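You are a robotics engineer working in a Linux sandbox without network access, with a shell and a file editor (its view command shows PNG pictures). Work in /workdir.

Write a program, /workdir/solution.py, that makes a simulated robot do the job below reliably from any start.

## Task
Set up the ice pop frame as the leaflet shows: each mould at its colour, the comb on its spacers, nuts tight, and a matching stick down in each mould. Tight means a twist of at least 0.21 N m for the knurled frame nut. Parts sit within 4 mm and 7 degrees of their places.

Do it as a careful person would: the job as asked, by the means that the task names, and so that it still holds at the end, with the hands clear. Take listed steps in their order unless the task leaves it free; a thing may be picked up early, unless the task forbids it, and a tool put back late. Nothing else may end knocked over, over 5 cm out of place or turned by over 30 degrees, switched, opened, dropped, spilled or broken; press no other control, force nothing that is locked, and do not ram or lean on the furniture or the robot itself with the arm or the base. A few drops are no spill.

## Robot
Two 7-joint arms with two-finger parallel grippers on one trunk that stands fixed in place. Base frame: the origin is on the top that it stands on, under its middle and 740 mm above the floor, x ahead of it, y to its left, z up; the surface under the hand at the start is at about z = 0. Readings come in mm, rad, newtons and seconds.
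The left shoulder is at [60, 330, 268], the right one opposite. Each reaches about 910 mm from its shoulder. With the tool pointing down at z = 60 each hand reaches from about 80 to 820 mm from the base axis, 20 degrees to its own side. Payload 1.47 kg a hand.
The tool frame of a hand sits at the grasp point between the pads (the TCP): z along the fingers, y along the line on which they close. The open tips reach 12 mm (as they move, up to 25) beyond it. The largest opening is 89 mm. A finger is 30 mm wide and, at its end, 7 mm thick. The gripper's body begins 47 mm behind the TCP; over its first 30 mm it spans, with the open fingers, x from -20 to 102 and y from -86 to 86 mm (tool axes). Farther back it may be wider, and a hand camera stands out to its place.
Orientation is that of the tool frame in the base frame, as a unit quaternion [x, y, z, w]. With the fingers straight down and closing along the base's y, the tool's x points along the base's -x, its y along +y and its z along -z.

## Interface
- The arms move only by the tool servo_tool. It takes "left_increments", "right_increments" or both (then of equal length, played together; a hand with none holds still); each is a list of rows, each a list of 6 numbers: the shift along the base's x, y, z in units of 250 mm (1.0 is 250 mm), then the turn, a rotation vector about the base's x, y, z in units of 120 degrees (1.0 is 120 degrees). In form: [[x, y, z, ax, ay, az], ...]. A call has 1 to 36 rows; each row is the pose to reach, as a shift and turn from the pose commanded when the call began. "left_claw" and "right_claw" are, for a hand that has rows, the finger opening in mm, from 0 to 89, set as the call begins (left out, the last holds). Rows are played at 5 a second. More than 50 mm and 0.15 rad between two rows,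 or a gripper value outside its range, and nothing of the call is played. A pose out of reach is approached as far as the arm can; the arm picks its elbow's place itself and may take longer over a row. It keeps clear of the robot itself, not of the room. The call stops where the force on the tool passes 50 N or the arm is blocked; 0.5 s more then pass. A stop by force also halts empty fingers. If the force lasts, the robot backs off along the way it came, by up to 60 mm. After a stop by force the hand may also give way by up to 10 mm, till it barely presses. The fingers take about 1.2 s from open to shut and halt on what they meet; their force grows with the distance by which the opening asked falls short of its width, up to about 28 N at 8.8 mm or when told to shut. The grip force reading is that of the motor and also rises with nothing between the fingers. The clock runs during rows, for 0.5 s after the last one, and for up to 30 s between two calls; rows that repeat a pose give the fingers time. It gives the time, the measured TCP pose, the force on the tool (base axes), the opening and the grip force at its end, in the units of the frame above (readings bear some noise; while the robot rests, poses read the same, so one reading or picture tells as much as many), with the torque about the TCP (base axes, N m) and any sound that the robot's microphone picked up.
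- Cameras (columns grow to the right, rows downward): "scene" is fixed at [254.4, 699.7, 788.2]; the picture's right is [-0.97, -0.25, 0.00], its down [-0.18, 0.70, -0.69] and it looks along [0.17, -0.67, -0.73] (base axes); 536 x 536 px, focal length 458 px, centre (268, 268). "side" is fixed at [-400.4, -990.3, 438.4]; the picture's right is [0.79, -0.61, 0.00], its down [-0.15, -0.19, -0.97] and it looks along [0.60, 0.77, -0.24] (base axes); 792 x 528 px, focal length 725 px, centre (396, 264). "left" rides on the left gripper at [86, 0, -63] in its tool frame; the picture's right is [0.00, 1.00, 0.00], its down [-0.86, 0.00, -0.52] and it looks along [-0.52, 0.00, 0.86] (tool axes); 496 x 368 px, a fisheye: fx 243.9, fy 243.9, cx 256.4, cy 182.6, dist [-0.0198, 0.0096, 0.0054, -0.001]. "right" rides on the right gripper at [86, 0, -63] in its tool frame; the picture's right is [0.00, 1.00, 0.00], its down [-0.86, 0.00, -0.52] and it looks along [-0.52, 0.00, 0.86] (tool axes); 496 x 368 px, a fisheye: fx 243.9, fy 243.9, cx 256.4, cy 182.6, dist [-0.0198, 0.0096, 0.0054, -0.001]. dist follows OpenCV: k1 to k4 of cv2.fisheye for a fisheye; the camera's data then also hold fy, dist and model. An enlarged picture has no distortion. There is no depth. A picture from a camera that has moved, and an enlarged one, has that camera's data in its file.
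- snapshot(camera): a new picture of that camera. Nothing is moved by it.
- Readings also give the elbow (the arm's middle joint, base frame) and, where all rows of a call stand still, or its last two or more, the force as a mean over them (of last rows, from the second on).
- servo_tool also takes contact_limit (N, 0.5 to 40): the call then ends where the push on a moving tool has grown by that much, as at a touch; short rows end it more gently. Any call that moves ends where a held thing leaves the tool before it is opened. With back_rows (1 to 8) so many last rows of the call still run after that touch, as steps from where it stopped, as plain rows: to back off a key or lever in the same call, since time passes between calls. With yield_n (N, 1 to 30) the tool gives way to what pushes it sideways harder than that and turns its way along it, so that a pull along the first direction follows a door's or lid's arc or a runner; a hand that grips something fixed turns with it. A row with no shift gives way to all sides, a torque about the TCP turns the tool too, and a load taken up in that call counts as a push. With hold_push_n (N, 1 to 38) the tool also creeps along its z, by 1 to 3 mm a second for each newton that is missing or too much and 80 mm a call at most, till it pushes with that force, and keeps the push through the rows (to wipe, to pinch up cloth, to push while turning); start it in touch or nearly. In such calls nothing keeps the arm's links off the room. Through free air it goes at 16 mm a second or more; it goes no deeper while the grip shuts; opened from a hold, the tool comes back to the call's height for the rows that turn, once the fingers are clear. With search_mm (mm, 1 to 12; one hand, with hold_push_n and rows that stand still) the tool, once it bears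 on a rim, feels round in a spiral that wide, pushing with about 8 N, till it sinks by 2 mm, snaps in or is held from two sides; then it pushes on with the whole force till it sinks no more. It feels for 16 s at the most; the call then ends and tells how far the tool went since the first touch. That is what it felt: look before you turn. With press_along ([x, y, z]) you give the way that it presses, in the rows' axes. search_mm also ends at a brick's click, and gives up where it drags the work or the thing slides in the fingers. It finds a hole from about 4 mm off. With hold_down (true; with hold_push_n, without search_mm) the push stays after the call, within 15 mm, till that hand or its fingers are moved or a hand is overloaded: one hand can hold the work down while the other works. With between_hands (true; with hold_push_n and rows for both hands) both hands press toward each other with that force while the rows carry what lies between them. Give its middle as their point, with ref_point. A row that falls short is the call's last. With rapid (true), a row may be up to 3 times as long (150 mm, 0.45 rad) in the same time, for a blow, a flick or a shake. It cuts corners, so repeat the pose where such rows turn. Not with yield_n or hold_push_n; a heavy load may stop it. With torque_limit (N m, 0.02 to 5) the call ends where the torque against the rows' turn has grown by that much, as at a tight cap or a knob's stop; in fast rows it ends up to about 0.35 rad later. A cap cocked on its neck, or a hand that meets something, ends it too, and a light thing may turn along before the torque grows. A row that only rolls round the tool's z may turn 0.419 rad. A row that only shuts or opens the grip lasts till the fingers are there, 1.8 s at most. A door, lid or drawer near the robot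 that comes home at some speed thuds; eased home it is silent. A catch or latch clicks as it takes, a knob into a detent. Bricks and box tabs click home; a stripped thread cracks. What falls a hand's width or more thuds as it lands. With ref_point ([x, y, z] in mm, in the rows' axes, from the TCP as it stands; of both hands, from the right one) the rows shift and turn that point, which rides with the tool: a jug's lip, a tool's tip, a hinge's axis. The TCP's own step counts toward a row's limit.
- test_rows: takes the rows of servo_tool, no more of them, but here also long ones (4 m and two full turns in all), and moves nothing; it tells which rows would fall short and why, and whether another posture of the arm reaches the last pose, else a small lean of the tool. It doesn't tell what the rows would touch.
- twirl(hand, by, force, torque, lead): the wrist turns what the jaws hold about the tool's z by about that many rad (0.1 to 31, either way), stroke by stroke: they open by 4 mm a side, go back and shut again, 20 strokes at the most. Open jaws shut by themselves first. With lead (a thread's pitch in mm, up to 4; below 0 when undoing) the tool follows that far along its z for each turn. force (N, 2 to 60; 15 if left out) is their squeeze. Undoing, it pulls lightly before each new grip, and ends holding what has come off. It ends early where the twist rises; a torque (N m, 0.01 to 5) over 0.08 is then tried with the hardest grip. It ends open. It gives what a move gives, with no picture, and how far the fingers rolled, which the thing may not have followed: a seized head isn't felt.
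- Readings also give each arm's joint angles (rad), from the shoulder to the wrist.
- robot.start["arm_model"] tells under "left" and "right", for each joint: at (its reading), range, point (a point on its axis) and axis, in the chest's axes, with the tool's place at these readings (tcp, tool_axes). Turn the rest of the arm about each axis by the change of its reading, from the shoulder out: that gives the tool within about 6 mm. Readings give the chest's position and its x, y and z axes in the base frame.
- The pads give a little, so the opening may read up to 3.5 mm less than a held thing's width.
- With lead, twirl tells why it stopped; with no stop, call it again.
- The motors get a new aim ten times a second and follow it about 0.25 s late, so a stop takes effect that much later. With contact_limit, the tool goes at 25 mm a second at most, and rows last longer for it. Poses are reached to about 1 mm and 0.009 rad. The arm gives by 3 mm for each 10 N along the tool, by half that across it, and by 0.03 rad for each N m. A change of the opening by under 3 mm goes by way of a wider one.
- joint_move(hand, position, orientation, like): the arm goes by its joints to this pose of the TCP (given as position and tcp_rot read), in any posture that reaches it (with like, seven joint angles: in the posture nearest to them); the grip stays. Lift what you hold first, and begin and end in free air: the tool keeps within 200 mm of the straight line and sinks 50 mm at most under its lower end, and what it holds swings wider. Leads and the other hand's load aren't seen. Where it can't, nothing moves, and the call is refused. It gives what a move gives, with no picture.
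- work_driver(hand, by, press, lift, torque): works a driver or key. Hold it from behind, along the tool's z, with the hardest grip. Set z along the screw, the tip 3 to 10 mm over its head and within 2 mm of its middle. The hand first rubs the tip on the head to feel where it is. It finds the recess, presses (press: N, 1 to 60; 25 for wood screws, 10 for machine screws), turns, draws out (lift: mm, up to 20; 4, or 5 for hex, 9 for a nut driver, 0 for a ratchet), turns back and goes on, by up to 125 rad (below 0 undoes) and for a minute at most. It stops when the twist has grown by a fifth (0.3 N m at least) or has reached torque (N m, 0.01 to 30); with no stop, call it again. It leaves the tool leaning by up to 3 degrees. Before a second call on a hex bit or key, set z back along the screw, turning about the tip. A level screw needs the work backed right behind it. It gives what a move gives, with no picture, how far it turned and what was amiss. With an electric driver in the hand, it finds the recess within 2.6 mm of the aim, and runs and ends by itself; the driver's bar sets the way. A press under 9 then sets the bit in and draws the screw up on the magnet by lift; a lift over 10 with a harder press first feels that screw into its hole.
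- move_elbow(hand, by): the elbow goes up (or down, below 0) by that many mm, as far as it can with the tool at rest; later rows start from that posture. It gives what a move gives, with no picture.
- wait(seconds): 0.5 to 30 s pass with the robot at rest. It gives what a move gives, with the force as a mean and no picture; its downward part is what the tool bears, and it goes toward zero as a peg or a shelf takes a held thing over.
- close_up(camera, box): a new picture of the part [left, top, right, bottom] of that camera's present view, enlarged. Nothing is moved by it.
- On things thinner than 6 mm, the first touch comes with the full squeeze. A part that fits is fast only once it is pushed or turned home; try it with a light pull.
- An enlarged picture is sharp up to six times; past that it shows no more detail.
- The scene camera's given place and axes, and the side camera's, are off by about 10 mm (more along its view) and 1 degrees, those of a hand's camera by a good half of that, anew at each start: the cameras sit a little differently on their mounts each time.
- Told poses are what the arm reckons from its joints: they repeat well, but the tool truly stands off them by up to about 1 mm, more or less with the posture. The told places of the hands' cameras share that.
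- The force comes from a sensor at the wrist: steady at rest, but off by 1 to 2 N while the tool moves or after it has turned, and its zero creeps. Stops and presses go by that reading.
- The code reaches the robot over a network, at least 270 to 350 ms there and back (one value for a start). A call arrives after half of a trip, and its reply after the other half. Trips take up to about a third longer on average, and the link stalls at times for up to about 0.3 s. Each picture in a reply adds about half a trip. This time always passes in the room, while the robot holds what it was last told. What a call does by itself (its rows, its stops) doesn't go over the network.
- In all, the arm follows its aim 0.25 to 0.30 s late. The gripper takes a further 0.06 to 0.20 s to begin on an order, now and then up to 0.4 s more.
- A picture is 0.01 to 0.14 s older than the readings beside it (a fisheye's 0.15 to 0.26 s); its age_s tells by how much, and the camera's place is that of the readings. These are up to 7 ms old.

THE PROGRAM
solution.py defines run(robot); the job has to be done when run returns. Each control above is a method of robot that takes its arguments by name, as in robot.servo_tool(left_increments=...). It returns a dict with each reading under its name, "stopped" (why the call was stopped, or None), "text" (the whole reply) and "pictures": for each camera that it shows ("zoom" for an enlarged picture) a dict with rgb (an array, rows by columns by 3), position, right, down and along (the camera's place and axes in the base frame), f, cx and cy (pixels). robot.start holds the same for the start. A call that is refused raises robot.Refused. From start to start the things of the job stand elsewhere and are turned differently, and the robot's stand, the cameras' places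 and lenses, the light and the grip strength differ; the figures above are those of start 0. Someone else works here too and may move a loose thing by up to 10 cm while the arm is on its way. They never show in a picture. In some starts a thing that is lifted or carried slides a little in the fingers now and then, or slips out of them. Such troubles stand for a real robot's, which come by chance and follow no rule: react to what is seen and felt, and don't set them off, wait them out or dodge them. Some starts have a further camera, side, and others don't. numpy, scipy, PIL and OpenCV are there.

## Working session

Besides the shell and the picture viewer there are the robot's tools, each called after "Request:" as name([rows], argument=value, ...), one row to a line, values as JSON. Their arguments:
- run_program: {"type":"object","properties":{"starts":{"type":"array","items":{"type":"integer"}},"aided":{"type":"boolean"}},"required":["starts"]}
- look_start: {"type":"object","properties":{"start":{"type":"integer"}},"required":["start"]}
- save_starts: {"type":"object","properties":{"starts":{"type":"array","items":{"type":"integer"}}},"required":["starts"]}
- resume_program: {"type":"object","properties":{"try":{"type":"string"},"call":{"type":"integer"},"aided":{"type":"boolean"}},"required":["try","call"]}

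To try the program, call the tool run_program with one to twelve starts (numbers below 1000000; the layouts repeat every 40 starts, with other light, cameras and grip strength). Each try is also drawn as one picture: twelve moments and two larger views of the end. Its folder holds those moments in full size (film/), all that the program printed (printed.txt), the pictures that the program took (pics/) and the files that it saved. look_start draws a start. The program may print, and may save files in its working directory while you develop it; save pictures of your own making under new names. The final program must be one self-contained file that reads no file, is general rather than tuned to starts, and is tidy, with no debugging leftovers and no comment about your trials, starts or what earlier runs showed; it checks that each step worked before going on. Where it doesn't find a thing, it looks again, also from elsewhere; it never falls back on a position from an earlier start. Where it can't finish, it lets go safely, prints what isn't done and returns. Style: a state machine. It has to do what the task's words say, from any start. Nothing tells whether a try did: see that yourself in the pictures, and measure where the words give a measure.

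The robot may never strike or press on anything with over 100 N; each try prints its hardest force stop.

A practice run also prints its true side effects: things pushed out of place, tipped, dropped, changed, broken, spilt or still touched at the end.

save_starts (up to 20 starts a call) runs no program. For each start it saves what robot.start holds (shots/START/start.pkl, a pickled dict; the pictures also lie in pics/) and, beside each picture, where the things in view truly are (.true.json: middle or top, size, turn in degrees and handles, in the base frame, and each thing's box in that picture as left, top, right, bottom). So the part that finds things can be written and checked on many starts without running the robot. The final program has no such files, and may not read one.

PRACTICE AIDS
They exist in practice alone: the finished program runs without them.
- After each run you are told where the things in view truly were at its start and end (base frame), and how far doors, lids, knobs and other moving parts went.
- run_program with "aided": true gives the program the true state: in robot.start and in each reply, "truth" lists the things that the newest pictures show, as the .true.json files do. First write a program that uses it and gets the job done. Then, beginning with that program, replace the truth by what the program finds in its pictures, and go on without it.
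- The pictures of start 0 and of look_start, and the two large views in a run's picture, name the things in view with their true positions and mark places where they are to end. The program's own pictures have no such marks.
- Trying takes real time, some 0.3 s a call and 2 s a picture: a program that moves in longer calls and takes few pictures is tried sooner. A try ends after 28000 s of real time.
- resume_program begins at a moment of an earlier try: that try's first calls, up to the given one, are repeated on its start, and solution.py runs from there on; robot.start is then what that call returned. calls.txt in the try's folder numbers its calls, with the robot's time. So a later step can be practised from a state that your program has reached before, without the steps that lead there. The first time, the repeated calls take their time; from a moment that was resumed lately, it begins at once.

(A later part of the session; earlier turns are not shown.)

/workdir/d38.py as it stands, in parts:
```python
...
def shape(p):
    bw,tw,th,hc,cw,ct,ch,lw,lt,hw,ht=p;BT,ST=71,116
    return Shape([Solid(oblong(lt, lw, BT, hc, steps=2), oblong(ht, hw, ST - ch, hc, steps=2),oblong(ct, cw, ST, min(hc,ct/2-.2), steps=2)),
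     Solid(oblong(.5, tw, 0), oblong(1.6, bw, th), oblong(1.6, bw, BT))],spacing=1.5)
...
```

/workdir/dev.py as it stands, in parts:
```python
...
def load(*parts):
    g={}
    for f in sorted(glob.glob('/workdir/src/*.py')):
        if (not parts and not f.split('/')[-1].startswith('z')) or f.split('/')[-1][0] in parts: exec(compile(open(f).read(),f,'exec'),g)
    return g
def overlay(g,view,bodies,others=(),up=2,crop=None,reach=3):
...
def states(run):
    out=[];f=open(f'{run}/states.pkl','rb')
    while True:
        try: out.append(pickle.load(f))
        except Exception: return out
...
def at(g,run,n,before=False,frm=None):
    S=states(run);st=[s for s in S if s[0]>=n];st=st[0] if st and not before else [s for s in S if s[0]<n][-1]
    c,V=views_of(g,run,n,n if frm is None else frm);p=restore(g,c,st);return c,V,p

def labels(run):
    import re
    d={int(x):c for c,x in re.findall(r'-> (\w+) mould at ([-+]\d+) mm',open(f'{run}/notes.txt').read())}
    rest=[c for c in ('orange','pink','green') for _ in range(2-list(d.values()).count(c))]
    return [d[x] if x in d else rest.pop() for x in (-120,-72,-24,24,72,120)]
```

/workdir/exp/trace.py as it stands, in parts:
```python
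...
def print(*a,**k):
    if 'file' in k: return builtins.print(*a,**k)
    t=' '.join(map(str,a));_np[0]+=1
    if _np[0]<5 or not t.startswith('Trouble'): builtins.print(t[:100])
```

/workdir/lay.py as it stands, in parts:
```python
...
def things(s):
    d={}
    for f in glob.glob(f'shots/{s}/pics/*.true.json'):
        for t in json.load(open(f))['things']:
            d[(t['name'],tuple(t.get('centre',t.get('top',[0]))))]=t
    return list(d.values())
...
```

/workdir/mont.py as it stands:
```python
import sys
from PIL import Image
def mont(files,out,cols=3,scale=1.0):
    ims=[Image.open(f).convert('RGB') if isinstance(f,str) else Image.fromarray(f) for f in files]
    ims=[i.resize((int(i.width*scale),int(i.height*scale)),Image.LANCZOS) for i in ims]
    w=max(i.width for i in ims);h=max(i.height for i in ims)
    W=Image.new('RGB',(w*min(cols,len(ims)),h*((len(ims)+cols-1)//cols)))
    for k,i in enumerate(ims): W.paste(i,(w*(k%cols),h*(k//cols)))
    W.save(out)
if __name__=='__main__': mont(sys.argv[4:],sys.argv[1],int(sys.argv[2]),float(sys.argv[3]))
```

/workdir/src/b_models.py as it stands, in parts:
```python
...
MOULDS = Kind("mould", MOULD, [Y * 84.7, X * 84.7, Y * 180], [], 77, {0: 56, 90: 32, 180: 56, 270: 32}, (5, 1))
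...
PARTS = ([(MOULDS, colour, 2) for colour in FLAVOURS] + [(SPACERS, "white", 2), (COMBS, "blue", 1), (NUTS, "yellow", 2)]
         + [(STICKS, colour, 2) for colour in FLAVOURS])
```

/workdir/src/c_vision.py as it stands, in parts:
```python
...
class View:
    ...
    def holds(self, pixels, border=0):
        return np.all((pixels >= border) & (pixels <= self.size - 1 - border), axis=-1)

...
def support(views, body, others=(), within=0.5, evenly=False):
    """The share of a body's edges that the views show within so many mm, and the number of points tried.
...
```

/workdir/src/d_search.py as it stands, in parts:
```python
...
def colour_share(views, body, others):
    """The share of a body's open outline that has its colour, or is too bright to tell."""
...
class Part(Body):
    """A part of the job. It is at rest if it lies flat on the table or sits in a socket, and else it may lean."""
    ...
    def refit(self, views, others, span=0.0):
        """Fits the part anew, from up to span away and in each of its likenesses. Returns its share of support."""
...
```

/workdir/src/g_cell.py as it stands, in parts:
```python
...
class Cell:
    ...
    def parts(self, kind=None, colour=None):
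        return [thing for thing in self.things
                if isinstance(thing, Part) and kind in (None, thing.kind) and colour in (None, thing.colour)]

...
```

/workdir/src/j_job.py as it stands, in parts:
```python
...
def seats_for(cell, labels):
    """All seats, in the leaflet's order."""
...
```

Request:
run_program(starts=[203,206,214,215,216,217,218,219,221,222,223,224])

```text
start 203: the program ran to its end; ended at 1317 s after 596 calls; force stops 0; side effects: none; picture: runs/038_start203/film.png
truly, at the start (base frame, mm): ice pop frame middle [354.0, 170.0, 65.0], turned -90.0 degrees; orange pop mould middle [582.0, 463.0, 13.0], turned -17.0 degrees; pink pop mould middle [412.0, 461.0, 50.0], turned -100.0 degrees; green pop mould middle [432.0, 579.0, 50.0], turned -100.0 degrees; orange pop mould middle [422.0, 520.0, 50.0], turned -100.0 degrees; green pop mould middle [451.0, 287.0, 42.0], turned 43.0 degrees; pink pop mould middle [638.0, 601.0, 13.0], turned -147.0 degrees; orange pop stick middle [401.0, -204.0, 62.0], turned -92.0 degrees; pink pop stick middle [462.0, -158.0, 62.0], turned -92.0 degrees; green pop stick middle [461.0, -206.0, 62.0], turned -92.0 degrees; orange pop stick middle [464.0, -110.0, 62.0], turned -92.0 degrees; green pop stick middle [404.0, -108.0, 62.0], turned -92.0 degrees; pink pop stick middle [402.0, -156.0, 62.0], turned -92.0 degrees; stick comb middle [187.0, 141.0, 6.0], turned -99.0 degrees; spacer middle [201.0, 417.0, 11.0], turned 30.0 degrees; spacer middle [326.0, -77.0, 11.0], turned 117.0 degrees
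truly, at the end (base frame, mm): ice pop frame middle [354.0, 170.0, 65.0], turned -90.0 degrees; orange pop mould middle [355.0, 146.0, 52.0], turned -90.0 degrees; pink pop mould middle [355.0, 50.0, 52.0], turned -90.0 degrees; green pop mould middle [355.0, 193.0, 52.0], turned -90.0 degrees; orange pop mould middle [355.0, 289.0, 52.0], turned -90.0 degrees; green pop mould middle [355.0, 97.0, 52.0], turned 90.0 degrees; pink pop mould middle [355.0, 241.0, 52.0], turned -90.0 degrees; orange pop stick middle [355.0, 145.0, 96.0], turned -90.0 degrees; pink pop stick middle [355.0, 49.0, 96.0], turned -90.0 degrees; green pop stick middle [355.0, 98.0, 96.0], turned -90.0 degrees; orange pop stick middle [355.0, 290.0, 96.0], turned -90.0 degrees; green pop stick middle [355.0, 194.0, 96.0], turned -90.0 degrees; pink pop stick middle [356.0, 241.0, 96.0], turned -90.0 degrees; stick comb middle [355.0, 169.0, 108.0], turned -90.0 degrees; spacer middle [355.0, 340.0, 91.0], turned 58.0 degrees; spacer middle [355.0, 0.0, 91.0], turned 129.0 degrees
Trouble in 'carry': the blue comb slipped out of the fingers
Trouble in 'check': the blue comb isn't where it was put
Trouble in 'carry': the orange stick slipped out of the fingers
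solution.py:2442: UserWarning: Gimbal lock detected. Setting third angle to zero since it is not possible to uniquely determine all angles.
  try: gen.send((r,time.process_time()-t))
Trouble in 'check': the orange stick isn't where it was put
The frame is set up.
t 1316.7 calls 596

start 206: the program ran to its end; ended at 1052 s after 461 calls; force stops 0; side effects: none; picture: runs/038_start206/film.png
truly, at the start (base frame, mm): ice pop frame middle [360.0, 18.0, 65.0], turned 99.0 degrees; orange pop mould middle [459.0, 346.0, 50.0], turned -124.0 degrees; pink pop mould middle [354.0, 345.0, 50.0], turned -124.0 degrees; green pop mould middle [161.0, 434.0, 42.0], turned 153.0 degrees; orange pop mould middle [388.0, 394.0, 50.0], turned -124.0 degrees; green pop mould middle [387.0, 249.0, 37.0], turned -111.0 degrees; pink pop mould middle [493.0, 395.0, 50.0], turned -124.0 degrees; orange pop stick middle [373.0, -345.0, 62.0], turned -81.0 degrees; pink pop stick middle [425.0, -287.0, 62.0], turned -81.0 degrees; green pop stick middle [432.0, -335.0, 62.0], turned -81.0 degrees; orange pop stick middle [417.0, -240.0, 62.0], turned -81.0 degrees; green pop stick middle [357.0, -250.0, 62.0], turned -81.0 degrees; pink pop stick middle [365.0, -297.0, 62.0], turned -81.0 degrees; stick comb middle [224.0, -25.0, 6.0], turned 92.0 degrees; spacer middle [158.0, 115.0, 11.0], turned -71.0 degrees; spacer middle [242.0, -284.0, 11.0], turned 92.0 degrees
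truly, at the end (base frame, mm): ice pop frame middle [360.0, 18.0, 65.0], turned 99.0 degrees; orange pop mould middle [379.0, -100.0, 52.0], turned -81.0 degrees; pink pop mould middle [372.0, -54.0, 52.0], turned -81.0 degrees; green pop mould middle [347.0, 89.0, 52.0], turned 99.0 degrees; orange pop mould middle [356.0, 41.0, 52.0], turned -81.0 degrees; green pop mould middle [363.0, -6.0, 52.0], turned -80.0 degrees; pink pop mould middle [340.0, 137.0, 52.0], turned -81.0 degrees; orange pop stick middle [379.0, -100.0, 96.0], turned -81.0 degrees; pink pop stick middle [340.0, 137.0, 96.0], turned -81.0 degrees; green pop stick middle [363.0, -4.0, 96.0], turned -81.0 degrees; orange pop stick middle [355.0, 43.0, 96.0], turned -81.0 degrees; green pop stick middle [347.0, 90.0, 96.0], turned -81.0 degrees; pink pop stick middle [371.0, -53.0, 96.0], turned -81.0 degrees; stick comb middle [360.0, 19.0, 108.0], turned 99.0 degrees; spacer middle [331.0, 186.0, 91.0], turned -18.0 degrees; spacer middle [387.0, -149.0, 91.0], turned 104.0 degrees
Trouble in 'approach': the yellow nut isn't where it was
The frame is set up.
t 1051.5 calls 461

start 214: the program ran to its end; ended at 1231 s after 529 calls; force stops 0; side effects: none; picture: runs/038_start214/film.png
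truly, at the start (base frame, mm): ice pop frame middle [244.0, -16.0, 65.0], turned -92.0 degrees; orange pop mould middle [303.0, 285.0, 50.0], turned -90.0 degrees; pink pop mould middle [217.0, 225.0, 50.0], turned -90.0 degrees; green pop mould middle [284.0, 443.0, 42.0], turned -36.0 degrees; orange pop mould middle [217.0, 285.0, 50.0], turned -90.0 degrees; green pop mould middle [388.0, 202.0, 42.0], turned 67.0 degrees; pink pop mould middle [475.0, 269.0, 42.0], turned -29.0 degrees; orange pop stick middle [188.0, -399.0, 62.0], turned -122.0 degrees; pink pop stick middle [264.0, -390.0, 62.0], turned -122.0 degrees; green pop stick middle [238.0, -431.0, 62.0], turned -122.0 degrees; orange pop stick middle [290.0, -350.0, 62.0], turned -122.0 degrees; green pop stick middle [239.0, -318.0, 62.0], turned -122.0 degrees; pink pop stick middle [213.0, -358.0, 62.0], turned -122.0 degrees; stick comb middle [126.0, -23.0, 6.0], turned -88.0 degrees; spacer middle [-37.0, 161.0, 11.0], turned -46.0 degrees; spacer middle [7.0, -100.0, 11.0], turned -112.0 degrees
truly, at the end (base frame, mm): ice pop frame middle [244.0, -16.0, 65.0], turned -92.0 degrees; orange pop mould middle [249.0, 105.0, 52.0], turned -92.0 degrees; pink pop mould middle [241.0, -135.0, 52.0], turned -92.0 degrees; green pop mould middle [245.0, 9.0, 52.0], turned -92.0 degrees; orange pop mould middle [244.0, -39.0, 52.0], turned -92.0 degrees; green pop mould middle [242.0, -88.0, 52.0], turned 88.0 degrees; pink pop mould middle [247.0, 56.0, 52.0], turned -92.0 degrees; orange pop stick middle [244.0, -40.0, 96.0], turned -92.0 degrees; pink pop stick middle [241.0, -135.0, 96.0], turned -92.0 degrees; green pop stick middle [242.0, -87.0, 96.0], turned -92.0 degrees; orange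 pop stick middle [249.0, 104.0, 96.0], turned -92.0 degrees; green pop stick middle [245.0, 9.0, 96.0], turned -92.0 degrees; pink pop stick middle [247.0, 57.0, 96.0], turned -92.0 degrees; stick comb middle [245.0, -15.0, 108.0], turned -92.0 degrees; spacer middle [251.0, 154.0, 91.0], turned -100.0 degrees; spacer middle [239.0, -185.0, 91.0], turned -135.0 degrees
Trouble in 'approach': the yellow nut isn't where it was
Trouble in 'carry': the left hand would fall short
Trouble in 'check': the green stick isn't where it was put
The frame is set up.
t 1229.9 calls 529

start 215: the program ran to its end; ended at 1090 s after 456 calls; force stops 0; side effects: none; picture: runs/038_start215/film.png
truly, at the start (base frame, mm): ice pop frame middle [276.0, -76.0, 65.0], turned -87.0 degrees; orange pop mould middle [273.0, 224.0, 50.0], turned -92.0 degrees; pink pop mould middle [185.0, 167.0, 50.0], turned -92.0 degrees; green pop mould middle [291.0, 415.0, 42.0], turned -81.0 degrees; orange pop mould middle [187.0, 226.0, 50.0], turned -92.0 degrees; green pop mould middle [271.0, 164.0, 50.0], turned -92.0 degrees; pink pop mould middle [361.0, 221.0, 42.0], turned -56.0 degrees; orange pop stick middle [232.0, -449.0, 62.0], turned -107.0 degrees; pink pop stick middle [303.0, -421.0, 62.0], turned -107.0 degrees; green pop stick middle [289.0, -467.0, 62.0], turned -107.0 degrees; orange pop stick middle [318.0, -375.0, 62.0], turned -107.0 degrees; green pop stick middle [260.0, -357.0, 62.0], turned -107.0 degrees; pink pop stick middle [246.0, -403.0, 62.0], turned -107.0 degrees; stick comb middle [158.0, -76.0, 6.0], turned -85.0 degrees; spacer middle [-21.0, 89.0, 11.0], turned -106.0 degrees; spacer middle [149.0, -319.0, 11.0], turned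 63.0 degrees
truly, at the end (base frame, mm): ice pop frame middle [275.0, -76.0, 65.0], turned -87.0 degrees; orange pop mould middle [277.0, -100.0, 52.0], turned -87.0 degrees; pink pop mould middle [282.0, -195.0, 52.0], turned -87.0 degrees; green pop mould middle [275.0, -52.0, 52.0], turned -87.0 degrees; orange pop mould middle [269.0, 44.0, 52.0], turned -87.0 degrees; green pop mould middle [279.0, -147.0, 52.0], turned -87.0 degrees; pink pop mould middle [272.0, -4.0, 52.0], turned -87.0 degrees; orange pop stick middle [277.0, -101.0, 96.0], turned -87.0 degrees; pink pop stick middle [282.0, -197.0, 96.0], turned -87.0 degrees; green pop stick middle [280.0, -148.0, 96.0], turned -87.0 degrees; orange pop stick middle [269.0, 43.0, 96.0], turned -87.0 degrees; green pop stick middle [274.0, -53.0, 96.0], turned -87.0 degrees; pink pop stick middle [272.0, -5.0, 96.0], turned -87.0 degrees; stick comb middle [276.0, -77.0, 108.0], turned -87.0 degrees; spacer middle [267.0, 94.0, 91.0], turned -30.0 degrees; spacer middle [285.0, -246.0, 91.0], turned 32.0 degrees
Trouble in 'approach': the yellow nut isn't where it was
Trouble in 'check': the green stick isn't where it was put
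The frame is set up.
t 1089.5 calls 456

start 216: the program ran to its end; ended at 1036 s after 441 calls; force stops 0; side effects: none; picture: runs/038_start216/film.png
truly, at the start (base frame, mm): ice pop frame middle [354.0, -30.0, 65.0], turned -90.0 degrees; orange pop mould middle [543.0, 253.0, 42.0], turned 149.0 degrees; pink pop mould middle [317.0, 225.0, 50.0], turned -90.0 degrees; green pop mould middle [366.0, 431.0, 25.0], turned 1.0 degrees; orange pop mould middle [317.0, 285.0, 50.0], turned -90.0 degrees; green pop mould middle [467.0, 163.0, 42.0], turned -92.0 degrees; pink pop mould middle [479.0, 392.0, 42.0], turned -75.0 degrees; orange pop stick middle [374.0, -384.0, 62.0], turned -84.0 degrees; pink pop stick middle [429.0, -330.0, 62.0], turned -84.0 degrees; green pop stick middle [434.0, -378.0, 62.0], turned -84.0 degrees; orange pop stick middle [424.0, -283.0, 62.0], turned -84.0 degrees; green pop stick middle [364.0, -289.0, 62.0], turned -84.0 degrees; pink pop stick middle [369.0, -337.0, 62.0], turned -84.0 degrees; stick comb middle [254.0, -106.0, 6.0], turned 95.0 degrees; spacer middle [239.0, 151.0, 11.0], turned 126.0 degrees; spacer middle [150.0, -214.0, 11.0], turned -104.0 degrees
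truly, at the end (base frame, mm): ice pop frame middle [354.0, -30.0, 65.0], turned -90.0 degrees; orange pop mould middle [355.0, -54.0, 52.0], turned 90.0 degrees; pink pop mould middle [356.0, -150.0, 52.0], turned -90.0 degrees; green pop mould middle [355.0, -6.0, 52.0], turned 90.0 degrees; orange pop mould middle [354.0, 91.0, 52.0], turned -90.0 degrees; green pop mould middle [356.0, -102.0, 52.0], turned -90.0 degrees; pink pop mould middle [355.0, 42.0, 52.0], turned -90.0 degrees; orange pop stick middle [355.0, -53.0, 96.0], turned -90.0 degrees; pink pop stick middle [355.0, 43.0, 96.0], turned -90.0 degrees; green pop stick middle [356.0, -100.0, 96.0], turned -90.0 degrees; orange pop stick middle [355.0, 91.0, 96.0], turned -90.0 degrees; green pop stick middle [355.0, -5.0, 96.0], turned -90.0 degrees; pink pop stick middle [356.0, -148.0, 96.0], turned -90.0 degrees; stick comb middle [355.0, -29.0, 108.0], turned -90.0 degrees; spacer middle [353.0, 140.0, 91.0], turned 123.0 degrees; spacer middle [356.0, -200.0, 91.0], turned -77.0 degrees
The frame is set up.
t 1035.8 calls 441

start 217: the program ran to its end; ended at 1036 s after 453 calls; force stops 0; side effects: none; picture: runs/038_start217/film.png
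truly, at the start (base frame, mm): ice pop frame middle [401.0, 61.0, 65.0], turned -86.0 degrees; orange pop mould middle [403.0, 385.0, 50.0], turned -90.0 degrees; pink pop mould middle [317.0, 325.0, 50.0], turned -90.0 degrees; green pop mould middle [288.0, 528.0, 42.0], turned -163.0 degrees; orange pop mould middle [317.0, 385.0, 50.0], turned -90.0 degrees; green pop mould middle [403.0, 325.0, 50.0], turned -90.0 degrees; pink pop mould middle [495.0, 487.0, 42.0], turned -128.0 degrees; orange pop stick middle [407.0, -294.0, 62.0], turned -83.0 degrees; pink pop stick middle [461.0, -240.0, 62.0], turned -83.0 degrees; green pop stick middle [466.0, -287.0, 62.0], turned -83.0 degrees; orange pop stick middle [455.0, -192.0, 62.0], turned -83.0 degrees; green pop stick middle [396.0, -199.0, 62.0], turned -83.0 degrees; pink pop stick middle [401.0, -247.0, 62.0], turned -83.0 degrees; stick comb middle [192.0, 36.0, 6.0], turned -82.0 degrees; spacer middle [255.0, 264.0, 11.0], turned -34.0 degrees; spacer middle [264.0, -114.0, 11.0], turned -163.0 degrees
truly, at the end (base frame, mm): ice pop frame middle [401.0, 61.0, 65.0], turned -86.0 degrees; orange pop mould middle [403.0, 36.0, 52.0], turned -86.0 degrees; pink pop mould middle [410.0, -59.0, 52.0], turned -86.0 degrees; green pop mould middle [400.0, 84.0, 52.0], turned 94.0 degrees; orange pop mould middle [394.0, 180.0, 52.0], turned -86.0 degrees; green pop mould middle [407.0, -11.0, 52.0], turned -86.0 degrees; pink pop mould middle [397.0, 132.0, 52.0], turned -86.0 degrees; orange pop stick middle [403.0, 38.0, 96.0], turned -86.0 degrees; pink pop stick middle [396.0, 133.0, 96.0], turned -86.0 degrees; green pop stick middle [406.0, -10.0, 96.0], turned -86.0 degrees; orange pop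 stick middle [393.0, 181.0, 96.0], turned -86.0 degrees; green pop stick middle [399.0, 86.0, 96.0], turned -87.0 degrees; pink pop stick middle [410.0, -58.0, 96.0], turned -86.0 degrees; stick comb middle [401.0, 62.0, 108.0], turned -86.0 degrees; spacer middle [390.0, 231.0, 91.0], turned -43.0 degrees; spacer middle [413.0, -108.0, 91.0], turned -167.0 degrees
Trouble in 'carry': the blue comb slipped out of the fingers
Trouble in 'approach': the yellow nut isn't where it was
The frame is set up.
t 1034.9 calls 453

start 218: the program ran to its end; ended at 993 s after 411 calls; force stops 0; side effects: none; picture: runs/038_start218/film.png
truly, at the start (base frame, mm): ice pop frame middle [402.0, -33.0, 65.0], turned -79.0 degrees; orange pop mould middle [495.0, 307.0, 42.0], turned 56.0 degrees; pink pop mould middle [317.0, 225.0, 50.0], turned -90.0 degrees; green pop mould middle [368.0, 445.0, 42.0], turned -155.0 degrees; orange pop mould middle [286.0, 310.0, 50.0], turned 120.0 degrees; green pop mould middle [403.0, 225.0, 50.0], turned -90.0 degrees; pink pop mould middle [586.0, 294.0, 42.0], turned -153.0 degrees; orange pop stick middle [374.0, -431.0, 62.0], turned -73.0 degrees; pink pop stick middle [417.0, -367.0, 62.0], turned -73.0 degrees; green pop stick middle [432.0, -413.0, 62.0], turned -73.0 degrees; orange pop stick middle [403.0, -321.0, 62.0], turned -73.0 degrees; green pop stick middle [346.0, -339.0, 62.0], turned -73.0 degrees; pink pop stick middle [360.0, -385.0, 62.0], turned -73.0 degrees; stick comb middle [267.0, -23.0, 6.0], turned -86.0 degrees; spacer middle [176.0, 128.0, 11.0], turned -76.0 degrees; spacer middle [184.0, -222.0, 11.0], turned -12.0 degrees
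truly, at the end (base frame, mm): ice pop frame middle [401.0, -33.0, 65.0], turned -79.0 degrees; orange pop mould middle [407.0, -57.0, 52.0], turned 101.0 degrees; pink pop mould middle [424.0, -151.0, 52.0], turned -79.0 degrees; green pop mould middle [397.0, -9.0, 52.0], turned -79.0 degrees; orange pop mould middle [379.0, 85.0, 52.0], turned 101.0 degrees; green pop mould middle [415.0, -103.0, 52.0], turned -79.0 degrees; pink pop mould middle [388.0, 38.0, 52.0], turned -79.0 degrees; orange pop stick middle [407.0, -55.0, 96.0], turned -79.0 degrees; pink pop stick middle [388.0, 38.0, 96.0], turned -79.0 degrees; green pop stick middle [416.0, -102.0, 96.0], turned -79.0 degrees; orange pop stick middle [380.0, 86.0, 96.0], turned -79.0 degrees; green pop stick middle [398.0, -8.0, 96.0], turned -79.0 degrees; pink pop stick middle [425.0, -150.0, 96.0], turned -79.0 degrees; stick comb middle [402.0, -32.0, 108.0], turned -79.0 degrees; spacer middle [370.0, 134.0, 91.0], turned -69.0 degrees; spacer middle [434.0, -200.0, 91.0], turned 24.0 degrees
The frame is set up.
t 992.2 calls 411

start 219: the program ran to its end; ended at 1085 s after 468 calls; force stops 0; side effects: none; picture: runs/038_start219/film.png
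truly, at the start (base frame, mm): ice pop frame middle [332.0, -17.0, 65.0], turned -91.0 degrees; orange pop mould middle [592.0, 318.0, 42.0], turned -89.0 degrees; pink pop mould middle [317.0, 225.0, 50.0], turned -90.0 degrees; green pop mould middle [279.0, 437.0, 42.0], turned -101.0 degrees; orange pop mould middle [317.0, 285.0, 50.0], turned -90.0 degrees; green pop mould middle [403.0, 225.0, 50.0], turned -90.0 degrees; pink pop mould middle [348.0, 449.0, 13.0], turned 111.0 degrees; orange pop stick middle [328.0, -358.0, 62.0], turned -100.0 degrees; pink pop stick middle [395.0, -322.0, 62.0], turned -100.0 degrees; green pop stick middle [387.0, -369.0, 62.0], turned -100.0 degrees; orange pop stick middle [404.0, -275.0, 62.0], turned -100.0 degrees; green pop stick middle [345.0, -264.0, 62.0], turned -100.0 degrees; pink pop stick middle [336.0, -311.0, 62.0], turned -100.0 degrees; stick comb middle [224.0, -18.0, 6.0], turned -84.0 degrees; spacer middle [123.0, 105.0, 11.0], turned 51.0 degrees; spacer middle [153.0, -235.0, 11.0], turned 169.0 degrees
truly, at the end (base frame, mm): ice pop frame middle [332.0, -17.0, 65.0], turned -91.0 degrees; orange pop mould middle [335.0, 102.0, 52.0], turned -91.0 degrees; pink pop mould middle [332.0, -137.0, 52.0], turned -91.0 degrees; green pop mould middle [334.0, 7.0, 52.0], turned -91.0 degrees; orange pop mould middle [333.0, -41.0, 52.0], turned -91.0 degrees; green pop mould middle [332.0, -89.0, 52.0], turned -91.0 degrees; pink pop mould middle [335.0, 55.0, 52.0], turned -91.0 degrees; orange pop stick middle [334.0, -42.0, 96.0], turned -91.0 degrees; pink pop stick middle [332.0, -138.0, 96.0], turned -91.0 degrees; green pop stick middle [333.0, -89.0, 96.0], turned -91.0 degrees; orange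 pop stick middle [336.0, 102.0, 96.0], turned -91.0 degrees; green pop stick middle [334.0, 7.0, 96.0], turned -91.0 degrees; pink pop stick middle [335.0, 54.0, 96.0], turned -91.0 degrees; stick comb middle [333.0, -17.0, 108.0], turned -91.0 degrees; spacer middle [336.0, 152.0, 91.0], turned 49.0 degrees; spacer middle [331.0, -187.0, 91.0], turned -153.0 degrees
Trouble in 'grip': the fingers met something on the way to the white spacer
The frame is set up.
t 1084.2 calls 468

start 221: the program ran to its end; ended at 1529 s after 830 calls; force stops 0; side effects: none; picture: runs/038_start221/film.png
truly, at the start (base frame, mm): ice pop frame middle [402.0, 115.0, 65.0], turned -144.0 degrees; orange pop mould middle [686.0, 301.0, 42.0], turned -42.0 degrees; pink pop mould middle [516.0, 353.0, 50.0], turned -134.0 degrees; green pop mould middle [700.0, 502.0, 42.0], turned -18.0 degrees; orange pop mould middle [557.0, 396.0, 50.0], turned -134.0 degrees; green pop mould middle [578.0, 294.0, 50.0], turned -134.0 degrees; pink pop mould middle [765.0, 423.0, 42.0], turned -76.0 degrees; orange pop stick middle [139.0, -121.0, 62.0], turned -154.0 degrees; pink pop stick middle [209.0, -154.0, 62.0], turned -154.0 degrees; green pop stick middle [166.0, -175.0, 62.0], turned -154.0 degrees; orange pop stick middle [252.0, -133.0, 62.0], turned -154.0 degrees; green pop stick middle [226.0, -79.0, 62.0], turned -154.0 degrees; pink pop stick middle [183.0, -100.0, 62.0], turned -154.0 degrees; stick comb middle [284.0, 263.0, 6.0], turned 71.0 degrees; spacer middle [409.0, 429.0, 11.0], turned -18.0 degrees; spacer middle [79.0, 153.0, 11.0], turned -48.0 degrees
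truly, at the end (base frame, mm): ice pop frame middle [402.0, 115.0, 65.0], turned -144.0 degrees; orange pop mould middle [500.0, 184.0, 52.0], turned -144.0 degrees; pink pop mould middle [305.0, 44.0, 52.0], turned -144.0 degrees; green pop mould middle [422.0, 129.0, 52.0], turned 36.0 degrees; orange pop mould middle [383.0, 101.0, 52.0], turned -144.0 degrees; green pop mould middle [333.0, 227.0, 42.0], turned -150.0 degrees; pink pop mould middle [461.0, 156.0, 52.0], turned -144.0 degrees; orange pop stick middle [383.0, 101.0, 96.0], turned -144.0 degrees; pink pop stick middle [306.0, 45.0, 96.0], turned -144.0 degrees; green pop stick middle [345.0, 73.0, 96.0], turned -144.0 degrees; orange pop stick middle [501.0, 185.0, 96.0], turned -144.0 degrees; green pop stick middle [423.0, 129.0, 96.0], turned -145.0 degrees; pink pop stick middle [461.0, 157.0, 96.0], turned -144.0 degrees; stick comb middle [403.0, 115.0, 108.0], turned -144.0 degrees; spacer middle [540.0, 213.0, 91.0], turned 24.0 degrees; spacer middle [264.0, 15.0, 91.0], turned -50.0 degrees
Trouble in 'carry': the orange mould slipped out of the fingers
Trouble in 'approach': the yellow nut isn't where it was
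Trouble in 'inspect': the green mould isn't in its seat
Not done: green mould at +72 mm
t 1528.5 calls 830

start 222: the program ran to its end; ended at 1033 s after 429 calls; force stops 0; side effects: none; picture: runs/038_start222/film.png
truly, at the start (base frame, mm): ice pop frame middle [295.0, -71.0, 65.0], turned -89.0 degrees; orange pop mould middle [469.0, 164.0, 42.0], turned -85.0 degrees; pink pop mould middle [245.0, 178.0, 50.0], turned -89.0 degrees; green pop mould middle [242.0, 298.0, 50.0], turned -89.0 degrees; orange pop mould middle [244.0, 238.0, 50.0], turned -89.0 degrees; green pop mould middle [438.0, 86.0, 42.0], turned -77.0 degrees; pink pop mould middle [485.0, 229.0, 42.0], turned -71.0 degrees; orange pop stick middle [230.0, -417.0, 62.0], turned -110.0 degrees; pink pop stick middle [303.0, -393.0, 62.0], turned -110.0 degrees; green pop stick middle [286.0, -438.0, 62.0], turned -110.0 degrees; orange pop stick middle [319.0, -348.0, 62.0], turned -110.0 degrees; green pop stick middle [263.0, -327.0, 62.0], turned -110.0 degrees; pink pop stick middle [246.0, -372.0, 62.0], turned -110.0 degrees; stick comb middle [170.0, -62.0, 6.0], turned -90.0 degrees; spacer middle [148.0, 186.0, 11.0], turned -47.0 degrees; spacer middle [22.0, -243.0, 11.0], turned 129.0 degrees
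truly, at the end (base frame, mm): ice pop frame middle [295.0, -71.0, 65.0], turned -89.0 degrees; orange pop mould middle [296.0, -95.0, 52.0], turned -89.0 degrees; pink pop mould middle [299.0, -191.0, 52.0], turned -88.0 degrees; green pop mould middle [295.0, -46.0, 52.0], turned -89.0 degrees; orange pop mould middle [293.0, 50.0, 52.0], turned -88.0 degrees; green pop mould middle [298.0, -142.0, 52.0], turned -88.0 degrees; pink pop mould middle [294.0, 2.0, 52.0], turned -89.0 degrees; orange pop stick middle [296.0, -95.0, 96.0], turned -88.0 degrees; pink pop stick middle [299.0, -191.0, 96.0], turned -89.0 degrees; green pop stick middle [298.0, -144.0, 96.0], turned -89.0 degrees; orange pop stick middle [293.0, 48.0, 96.0], turned -89.0 degrees; green pop stick middle [295.0, -47.0, 96.0], turned -88.0 degrees; pink pop stick middle [294.0, 1.0, 96.0], turned -88.0 degrees; stick comb middle [296.0, -71.0, 108.0], turned -88.0 degrees; spacer middle [292.0, 99.0, 91.0], turned -74.0 degrees; spacer middle [300.0, -241.0, 91.0], turned 140.0 degrees
The frame is set up.
t 1032.7 calls 429

start 223: the program ran to its end; ended at 1002 s after 433 calls; force stops 0; side effects: none; picture: runs/038_start223/film.png
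truly, at the start (base frame, mm): ice pop frame middle [378.0, -35.0, 65.0], turned -88.0 degrees; orange pop mould middle [510.0, 342.0, 42.0], turned 7.0 degrees; pink pop mould middle [317.0, 225.0, 50.0], turned -90.0 degrees; green pop mould middle [226.0, 390.0, 42.0], turned -73.0 degrees; orange pop mould middle [317.0, 285.0, 50.0], turned -90.0 degrees; green pop mould middle [420.0, 258.0, 50.0], turned -87.0 degrees; pink pop mould middle [565.0, 432.0, 42.0], turned -83.0 degrees; orange pop stick middle [401.0, -416.0, 62.0], turned -80.0 degrees; pink pop stick middle [452.0, -358.0, 62.0], turned -80.0 degrees; green pop stick middle [460.0, -405.0, 62.0], turned -80.0 degrees; orange pop stick middle [444.0, -311.0, 62.0], turned -80.0 degrees; green pop stick middle [384.0, -321.0, 62.0], turned -80.0 degrees; pink pop stick middle [393.0, -369.0, 62.0], turned -80.0 degrees; stick comb middle [278.0, -95.0, 6.0], turned -87.0 degrees; spacer middle [116.0, 150.0, 11.0], turned -87.0 degrees; spacer middle [261.0, -329.0, 11.0], turned -101.0 degrees
truly, at the end (base frame, mm): ice pop frame middle [378.0, -35.0, 65.0], turned -89.0 degrees; orange pop mould middle [377.0, 85.0, 52.0], turned 92.0 degrees; pink pop mould middle [382.0, -155.0, 52.0], turned -88.0 degrees; green pop mould middle [379.0, -12.0, 52.0], turned -88.0 degrees; orange pop mould middle [380.0, -60.0, 52.0], turned -89.0 degrees; green pop mould middle [382.0, -108.0, 52.0], turned -89.0 degrees; pink pop mould middle [378.0, 37.0, 52.0], turned -89.0 degrees; orange pop stick middle [381.0, -59.0, 96.0], turned -89.0 degrees; pink pop stick middle [377.0, 37.0, 96.0], turned -88.0 degrees; green pop stick middle [381.0, -107.0, 96.0], turned -89.0 degrees; orange pop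 stick middle [376.0, 85.0, 96.0], turned -88.0 degrees; green pop stick middle [379.0, -11.0, 96.0], turned -88.0 degrees; pink pop stick middle [382.0, -155.0, 96.0], turned -88.0 degrees; stick comb middle [379.0, -35.0, 108.0], turned -88.0 degrees; spacer middle [375.0, 135.0, 91.0], turned -134.0 degrees; spacer middle [384.0, -205.0, 91.0], turned -135.0 degrees
The frame is set up.
t 1001.7 calls 433

start 224: the program ran to its end; ended at 1008 s after 447 calls; force stops 0; side effects: none; picture: runs/038_start224/film.png
truly, at the start (base frame, mm): ice pop frame middle [256.0, 31.0, 65.0], turned -84.0 degrees; orange pop mould middle [431.0, 362.0, 50.0], turned -93.0 degrees; pink pop mould middle [342.0, 307.0, 50.0], turned -93.0 degrees; green pop mould middle [349.0, 427.0, 50.0], turned -93.0 degrees; orange pop mould middle [346.0, 367.0, 50.0], turned -93.0 degrees; green pop mould middle [381.0, 175.0, 42.0], turned 11.0 degrees; pink pop mould middle [435.0, 422.0, 50.0], turned -93.0 degrees; orange pop stick middle [365.0, -349.0, 62.0], turned -76.0 degrees; pink pop stick middle [412.0, -288.0, 62.0], turned -76.0 degrees; green pop stick middle [424.0, -335.0, 62.0], turned -76.0 degrees; orange pop stick middle [401.0, -241.0, 62.0], turned -76.0 degrees; green pop stick middle [342.0, -256.0, 62.0], turned -76.0 degrees; pink pop stick middle [354.0, -302.0, 62.0], turned -76.0 degrees; stick comb middle [79.0, -34.0, 6.0], turned -89.0 degrees; spacer middle [253.0, 262.0, 11.0], turned -86.0 degrees; spacer middle [134.0, -71.0, 11.0], turned -21.0 degrees
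truly, at the end (base frame, mm): ice pop frame middle [256.0, 31.0, 65.0], turned -84.0 degrees; orange pop mould middle [259.0, 7.0, 52.0], turned -84.0 degrees; pink pop mould middle [269.0, -88.0, 52.0], turned -84.0 degrees; green pop mould middle [254.0, 56.0, 52.0], turned -84.0 degrees; orange pop mould middle [244.0, 150.0, 52.0], turned -84.0 degrees; green pop mould middle [264.0, -40.0, 52.0], turned -84.0 degrees; pink pop mould middle [249.0, 102.0, 52.0], turned -84.0 degrees; orange pop stick middle [260.0, 8.0, 96.0], turned -84.0 degrees; pink pop stick middle [249.0, 103.0, 96.0], turned -84.0 degrees; green pop stick middle [265.0, -40.0, 96.0], turned -84.0 degrees; orange pop stick middle [244.0, 151.0, 96.0], turned -84.0 degrees; green pop stick middle [254.0, 55.0, 96.0], turned -84.0 degrees; pink pop stick middle [269.0, -87.0, 96.0], turned -84.0 degrees; stick comb middle [257.0, 32.0, 108.0], turned -84.0 degrees; spacer middle [238.0, 201.0, 91.0], turned -106.0 degrees; spacer middle [274.0, -138.0, 91.0], turned -37.0 degrees
The frame is set up.
t 1007.9 calls 447
```

```bash
cd /workdir && sed -n 1,75p runs/038_start221/notes.txt | cut -c1-185 | grep -v "frame True"
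```

```text
  4     4     detour 84 cpu 0.2
 57   119 survey cpu 35 (402.1 114.6 0.0|-0.0 -0.0 -144.4) (-4.4 0.9 10.9|-0.0 0.2 0.3) (3.7 -0.3 0.9|0.2 -0.2 0.3) missing 0 [] ['green mould(577.1 295.3 29.1|-2.3 1.7 -132.4)']
 57   119 == orange mould (556.6 396.2 8.0|-0.0 -0.0 46.2) left w56/70 p0 r0 cost 1.9 -> orange mould at +24 mm cpu 0.2
 62   129     refit orange mould [0.2 0.6 -0.0|0.0 -0.0 0.1] 0.89
 64   134   grip 55.9 [-0.1  0.   0.4]
 73   146     load [-0.9 -0.5 5.4|-0.7 -0.7 0.2] 0.78 575
 74   153   lower [0.3 -0.4 0.1|-0.3 -0.1 -0.1] [0.1 0.  1.2] [0.01 0.05 0.  ]
 77   156     refit orange mould [-0.4 0.2 -0.1|-0.2 0.2 0.3] 1.02
 77   156 == orange mould (686.2 302.1 0.0|0.0 -0.0 -42.3) left w56/70 p0 r0 cost 1.6 -> orange mould at -120 mm cpu 0.1
 81   160     refit orange mould [0.0 -0.7 -0.0|-0.0 0.0 0.5] 0.92
 83   166   grip 55.9 [-0.1 -0.1  0.4]
 87   172 stopped servo_tool stopped in row 12 (left hand): the held thing left the tool; the commanded pose is now the measured one
 88   174 TROUBLE travel the orange mould slipped out of the fingers
 88   174 TROUBLE carry the orange mould slipped out of the fingers
 99   187   recover cpu 1.6
 99   187 == orange mould (690.0 324.6 21.4|84.7 -0.0 144.7) left w32/39 p70 r-10 cost 35.0 -> (417.7 287.1 0.0|0.0 0.0 30.0) cpu 0.3
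104   194     refit orange mould [0.8 -0.3 0.0|-0.0 0.0 0.6] 0.91
106   201   grip 31.8 [0.1 0.3 0.7]
113   210     load [-2.0 -0.1 3.2|0.2 1.2 0.2] 0.87 450
114   214   lower [0.5 0.7 -0.3|0.2 0.1 -0.0] [-0.1  0.1  1.1] [0.02 0.02 0.  ]
117   217     refit orange mould [0.2 1.1 0.0|-0.0 -0.0 -0.1] 0.97
117   217 == orange mould (417.9 288.1 0.0|-0.0 -0.0 29.9) left w56/70 p0 r0 cost 7.2 -> orange mould at -120 mm cpu 0.2
124   226     refit orange mould [-0.4 0.6 -0.0|-0.0 0.0 0.2] 0.88
126   232   grip 55.9 [0.  0.  0.1]
135   240     load [-1.3 0.4 1.3|-0.1 -0.5 -0.0] 0.80 579
136   247   lower [0.8 0.1 -0.8|0.1 0.0 -0.0] [ 0.3 -0.3  0.3] [ 0.02 -0.03  0.01]
139   250     refit orange mould [0.3 -0.2 -0.8|0.1 -0.3 -0.1] 1.02
139   250 == pink mould (515.4 353.2 8.0|-0.0 -0.0 46.4) left w56/70 p0 r0 cost 1.2 -> pink mould at +120 mm cpu 0.2
143   254     refit pink mould [0.3 -0.2 -0.0|-0.0 0.0 -0.0] 0.90
145   259   grip 55.9 [ 0.1 -0.2  0.2]
152   267     load [-1.2 0.2 7.8|0.1 -0.7 -0.0] 0.92 579
153   273   lower [0.5 0.1 0.0|0.0 -0.2 0.2] [ 0.2 -0.3  0. ] [ 0.02 -0.02  0.  ]
156   276     refit pink mould [0.0 -0.0 -0.1|0.3 -0.3 0.2] 1.02
156   276 == pink mould (764.7 422.7 9.5|-0.0 84.7 83.7) left w46/60 p-90 r0 cost 9.7 -> (501.9 465.3 9.5|0.0 84.7 120.0) cpu 1.7
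161   286     refit pink mould [0.6 -0.1 -0.0|0.0 -0.0 0.0] 0.88
163   293   grip 46.6 [-0.2  0.2  0.2]
170   299     load [-2.6 0.0 0.6|-0.0 -0.9 0.2] 0.73 558
171   304   lower [0.3 -0.6 -1.4|-0.1 -0.1 -0.3] [-0.1  0.2 -0.4] [-0.03 -0.02  0.  ]
174   307     refit pink mould [1.4 -2.5 0.0|-0.0 -0.0 -0.4] 0.85
174   307 == pink mould (503.3 462.8 9.5|-0.0 84.7 119.6) left w56/70 p-20 r0 cost 20.4 -> pink mould at -72 mm cpu 0.1
179   313     refit pink mould [-0.2 0.7 0.0|-0.0 -0.0 -0.1] 0.83
181   319   grip 55.9 [-0.1  0.   0.3]
188   328     load [-0.8 0.0 2.6|-0.1 -2.7 0.0] 0.85 609
189   335   lower [-0.0 0.1 -0.7|0.0 0.3 -0.1] [ 0.2  0.1 -0.2] [-0.02 -0.04  0.  ]
192   338     refit pink mould [0.3 0.3 -0.3|0.4 -0.6 -0.1] 1.02
201   349 == green mould (699.9 501.2 0.0|-0.0 -0.0 -18.9) left w56/70 p0 r0 cost 1.8 -> green mould at -24 mm cpu 0.1
205   354     refit green mould [0.3 0.4 -0.0|0.0 -0.0 0.5] 0.98
207   359   grip 55.9 [-0.1  0.2  0.2]
214   366     load [-0.5 -0.5 1.2|-0.1 -0.5 0.1] 0.80 577
215   373   lower [0.3 0.2 -0.2|0.1 -0.1 -0.1] [0.  0.1 1.5] [ 0.    0.06 -0.01]
218   376     refit green mould [-0.5 0.2 0.2|-0.3 0.3 0.1] 1.02
218   376 == white spacer (408.6 428.8 0.0|0.0 0.0 174.5) left w20/34 p0 r0 cost 1.2 -> white spacer at -170 mm cpu 1.0
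223   383     refit white spacer [-0.2 0.7 0.0|-0.0 -0.0 0.0] 0.91
225   388   grip 19.6 [ 0.1 -0.1 -0.1]
232   393     load [0.4 -0.6 0.4|0.1 -0.2 0.0] 0.69 236
233   399   lower [0.2 0.1 0.0|0.1 0.2 0.2] [ 0.3 -0.1  0.8] [0.02 0.02 0.  ]
236   402     refit white spacer [0.1 -0.4 0.3|-0.2 0.6 -0.3] 1.01
236   402 == white spacer (79.4 153.5 0.0|0.0 0.0 38.4) left w20/34 p-10 r0 cost 3.5 -> white spacer at +170 mm cpu 0.5
241   410     refit white spacer [-0.3 -0.0 0.0|0.0 -0.0 0.0] 0.94
243   415   grip 19.6 [0.1 0.  0. ]
250   422     load [-0.6 -0.3 1.6|0.1 0.1 -0.0] 0.85 248
```

```bash
cd /workdir && sed -n '/^def support/,/^def [a-z_]*(/p' src/c_vision.py; sed -n '/^def find_part/,$p' src/d_search.py; sed -n '/^def views_of/,/^def [a-z_]*(/p' dev.py; cat > d48.py <<'E'
from dev import *
g=load();globals().update(g)
run='runs/038_start221'
c,V,p=at(g,run,201,True,193);print(len(V))
c.seats=seats_for(c,labels(run))
q=[q for q in c.parts(MOULDS,'green') if not q.at_rest][0];c.things.remove(q)
for s in c.seats:
    part=Part(MOULDS,'green',s.pose)
    if s.holds(part):
        r=part.refit(V,c.things);print(s,r,support(V,part,c.things),len(part.shape.points),colour_share(V,part,c.things),s.holds(part))
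        if s.x==72: ph=part
mont([overlay(g,v,[ph,q],c.things) for v in V],'v/a.png',3,.5)
E
python3 d48.py
```

```text
def support(views, body, others=(), within=0.5, evenly=False):
    """The share of a body's edges that the views show within so many mm, and the number of points tried.

    Taken evenly, the edges that run across the picture count as much in all as those that run down it.
    """
    found, tried = np.zeros((2, 2))
    for view in views:
        trace = Trace(view, body, others, int(np.clip(1.5 * within * view.scale(body.middle), 4, 12)))
        if len(trace.index):
            offsets, clear = trace.edges()
            found += ((clear > 0) & (np.abs(offsets) < np.maximum(1.2, within * norm(trace.gain)))) @ trace.across ** 2
            tried += np.sum(trace.across ** 2, axis=0)
    return np.mean(found / np.maximum(tried, 1)) if evenly else found.sum() / max(tried.sum(), 1), tried.sum()
def find_part(views, kind, colour, ground, known, least_share=0.5):
    """The likeliest part of this kind and colour besides the known things, or None."""
    evidence, dice = Evidence(views, kind, colour, known), np.random.default_rng(len(views))
    middles = evidence.likely_points(ground, 500, dice)
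    yaws = Rotation.from_rotvec(dice.uniform(0, 2 * np.pi, (500, 1)) * Z).as_matrix()
    found = [evidence.evolve(middles.copy(), yaws @ rest[:3, :3], 0, dice) for rest in kind.rests]
    top, pose = max(found, key=lambda pair: pair[0])
    for _ in range(5 * (kind in (MOULDS, STICKS))):
        middles = apply(pose, kind.middle) + 5 * dice.normal(size=(500, 3))
        found.append(evidence.evolve(middles, Rotation.random(500, dice).as_matrix(), 1, dice))
    top = max(score for score, _ in found)
    best, best_merit = None, 0.0
    for score, pose in found:
        if score > max(0.75 * top, 0.17 * kind.area):
            part = Part(kind, colour, pose)
            part.settle(known, gap=60 if kind is COMBS else 9)
            part.close_in(views, known)
            share = part.refit(views, known)
            merit = share + 0.5 * score / top + 0.12 * part.at_rest + 0.06 * (tilt_of(part.pose) < 0.01)
            if share >= least_share and merit > best_merit:
                best, best_merit = part, merit
    return best
def views_of(g,run,upto=10**9,frm=0):
    L=readlog(run)
    class Stub:
        class Refused(Exception): pass
        start=withrgb(run,0,L[0][3]) if glob.glob(f'{run}/pics/000_left.png') else dict(L[0][3],pictures={c:dict(p,rgb=np.zeros((368,496,3),'u1')) for c,p in L[0][3]['pictures'].items()})
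        def close_up(s,**k): return s.next
    r=Stub();c=g['Cell'](r);V=[]
    for n,name,k,rep in L[1:]:
        if n>upto: break
        if isinstance(rep,str): continue
        if name=='close_up':
            if n<frm: continue
            r.next=withrgb(run,n,rep);a=c.arms[k['camera']=='right'];v=a.picture();v.n=n;v.arm=a;v.tool=a.pose;v.opening=a.opening;V.append(v)
        else: c.readings.update(rep)
    return c,V
def truth_error(g,s,p):
3
green mould at -24 mm 0.38000000000000006 (np.float64(0.36000000000000004), np.float64(174.99999999999997)) 1288 0.014084507042253521 False
green mould at +72 mm 1.02 (np.float64(1.0), np.float64(5.0)) 1288 1.0 True
```

```bash
cd /workdir && cat > d49.py <<'E'
# how many points do rescans show of seated parts?
from dev import *
import sys
g=load();globals().update(g)
from collections import defaultdict
D=defaultdict(list)
for run in sys.argv[1:]:
    S=states(run)
    for a,b in zip(S,S[1:]):
        if b[1] in('recover','inspect'):
            c,V,p=at(g,run,b[0],False,a[0]+1);V=V[-3:]
            if len(V)<3: continue
            for q in c.parts():
                if q.seat: D[q.kind.name,b[1]].append(support(V,q,c.things)[1]/len(q.shape.points))
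for k,v in sorted(D.items()): print(k,len(v),np.percentile(v,[0,5,25,50,75]).round(2))
print({k.name:len(k.shape.points) for k,_,_ in PARTS})
E
python3 d49.py runs/038_start20* runs/038_start21*
```

```text
('comb', 'inspect') 8 [1.5  1.51 1.54 1.55 1.61]
('comb', 'recover') 8 [0.33 0.46 0.72 1.22 1.42]
('mould', 'inspect') 48 [0.2  0.21 0.24 0.26 0.3 ]
('mould', 'recover') 66 [0.   0.04 0.09 0.18 0.28]
('nut', 'inspect') 16 [0.26 0.39 0.5  0.56 0.63]
('nut', 'recover') 9 [0.   0.01 0.04 0.33 0.6 ]
('spacer', 'inspect') 16 [0.05 0.05 0.07 0.09 0.1 ]
('spacer', 'recover') 21 [0.   0.   0.   0.03 0.07]
('stick', 'inspect') 48 [0.28 0.41 0.46 0.5  0.54]
('stick', 'recover') 7 [0.17 0.17 0.26 0.43 0.5 ]
{'mould': 1288, 'spacer': 588, 'comb': 956, 'nut': 672, 'stick': 728}
```

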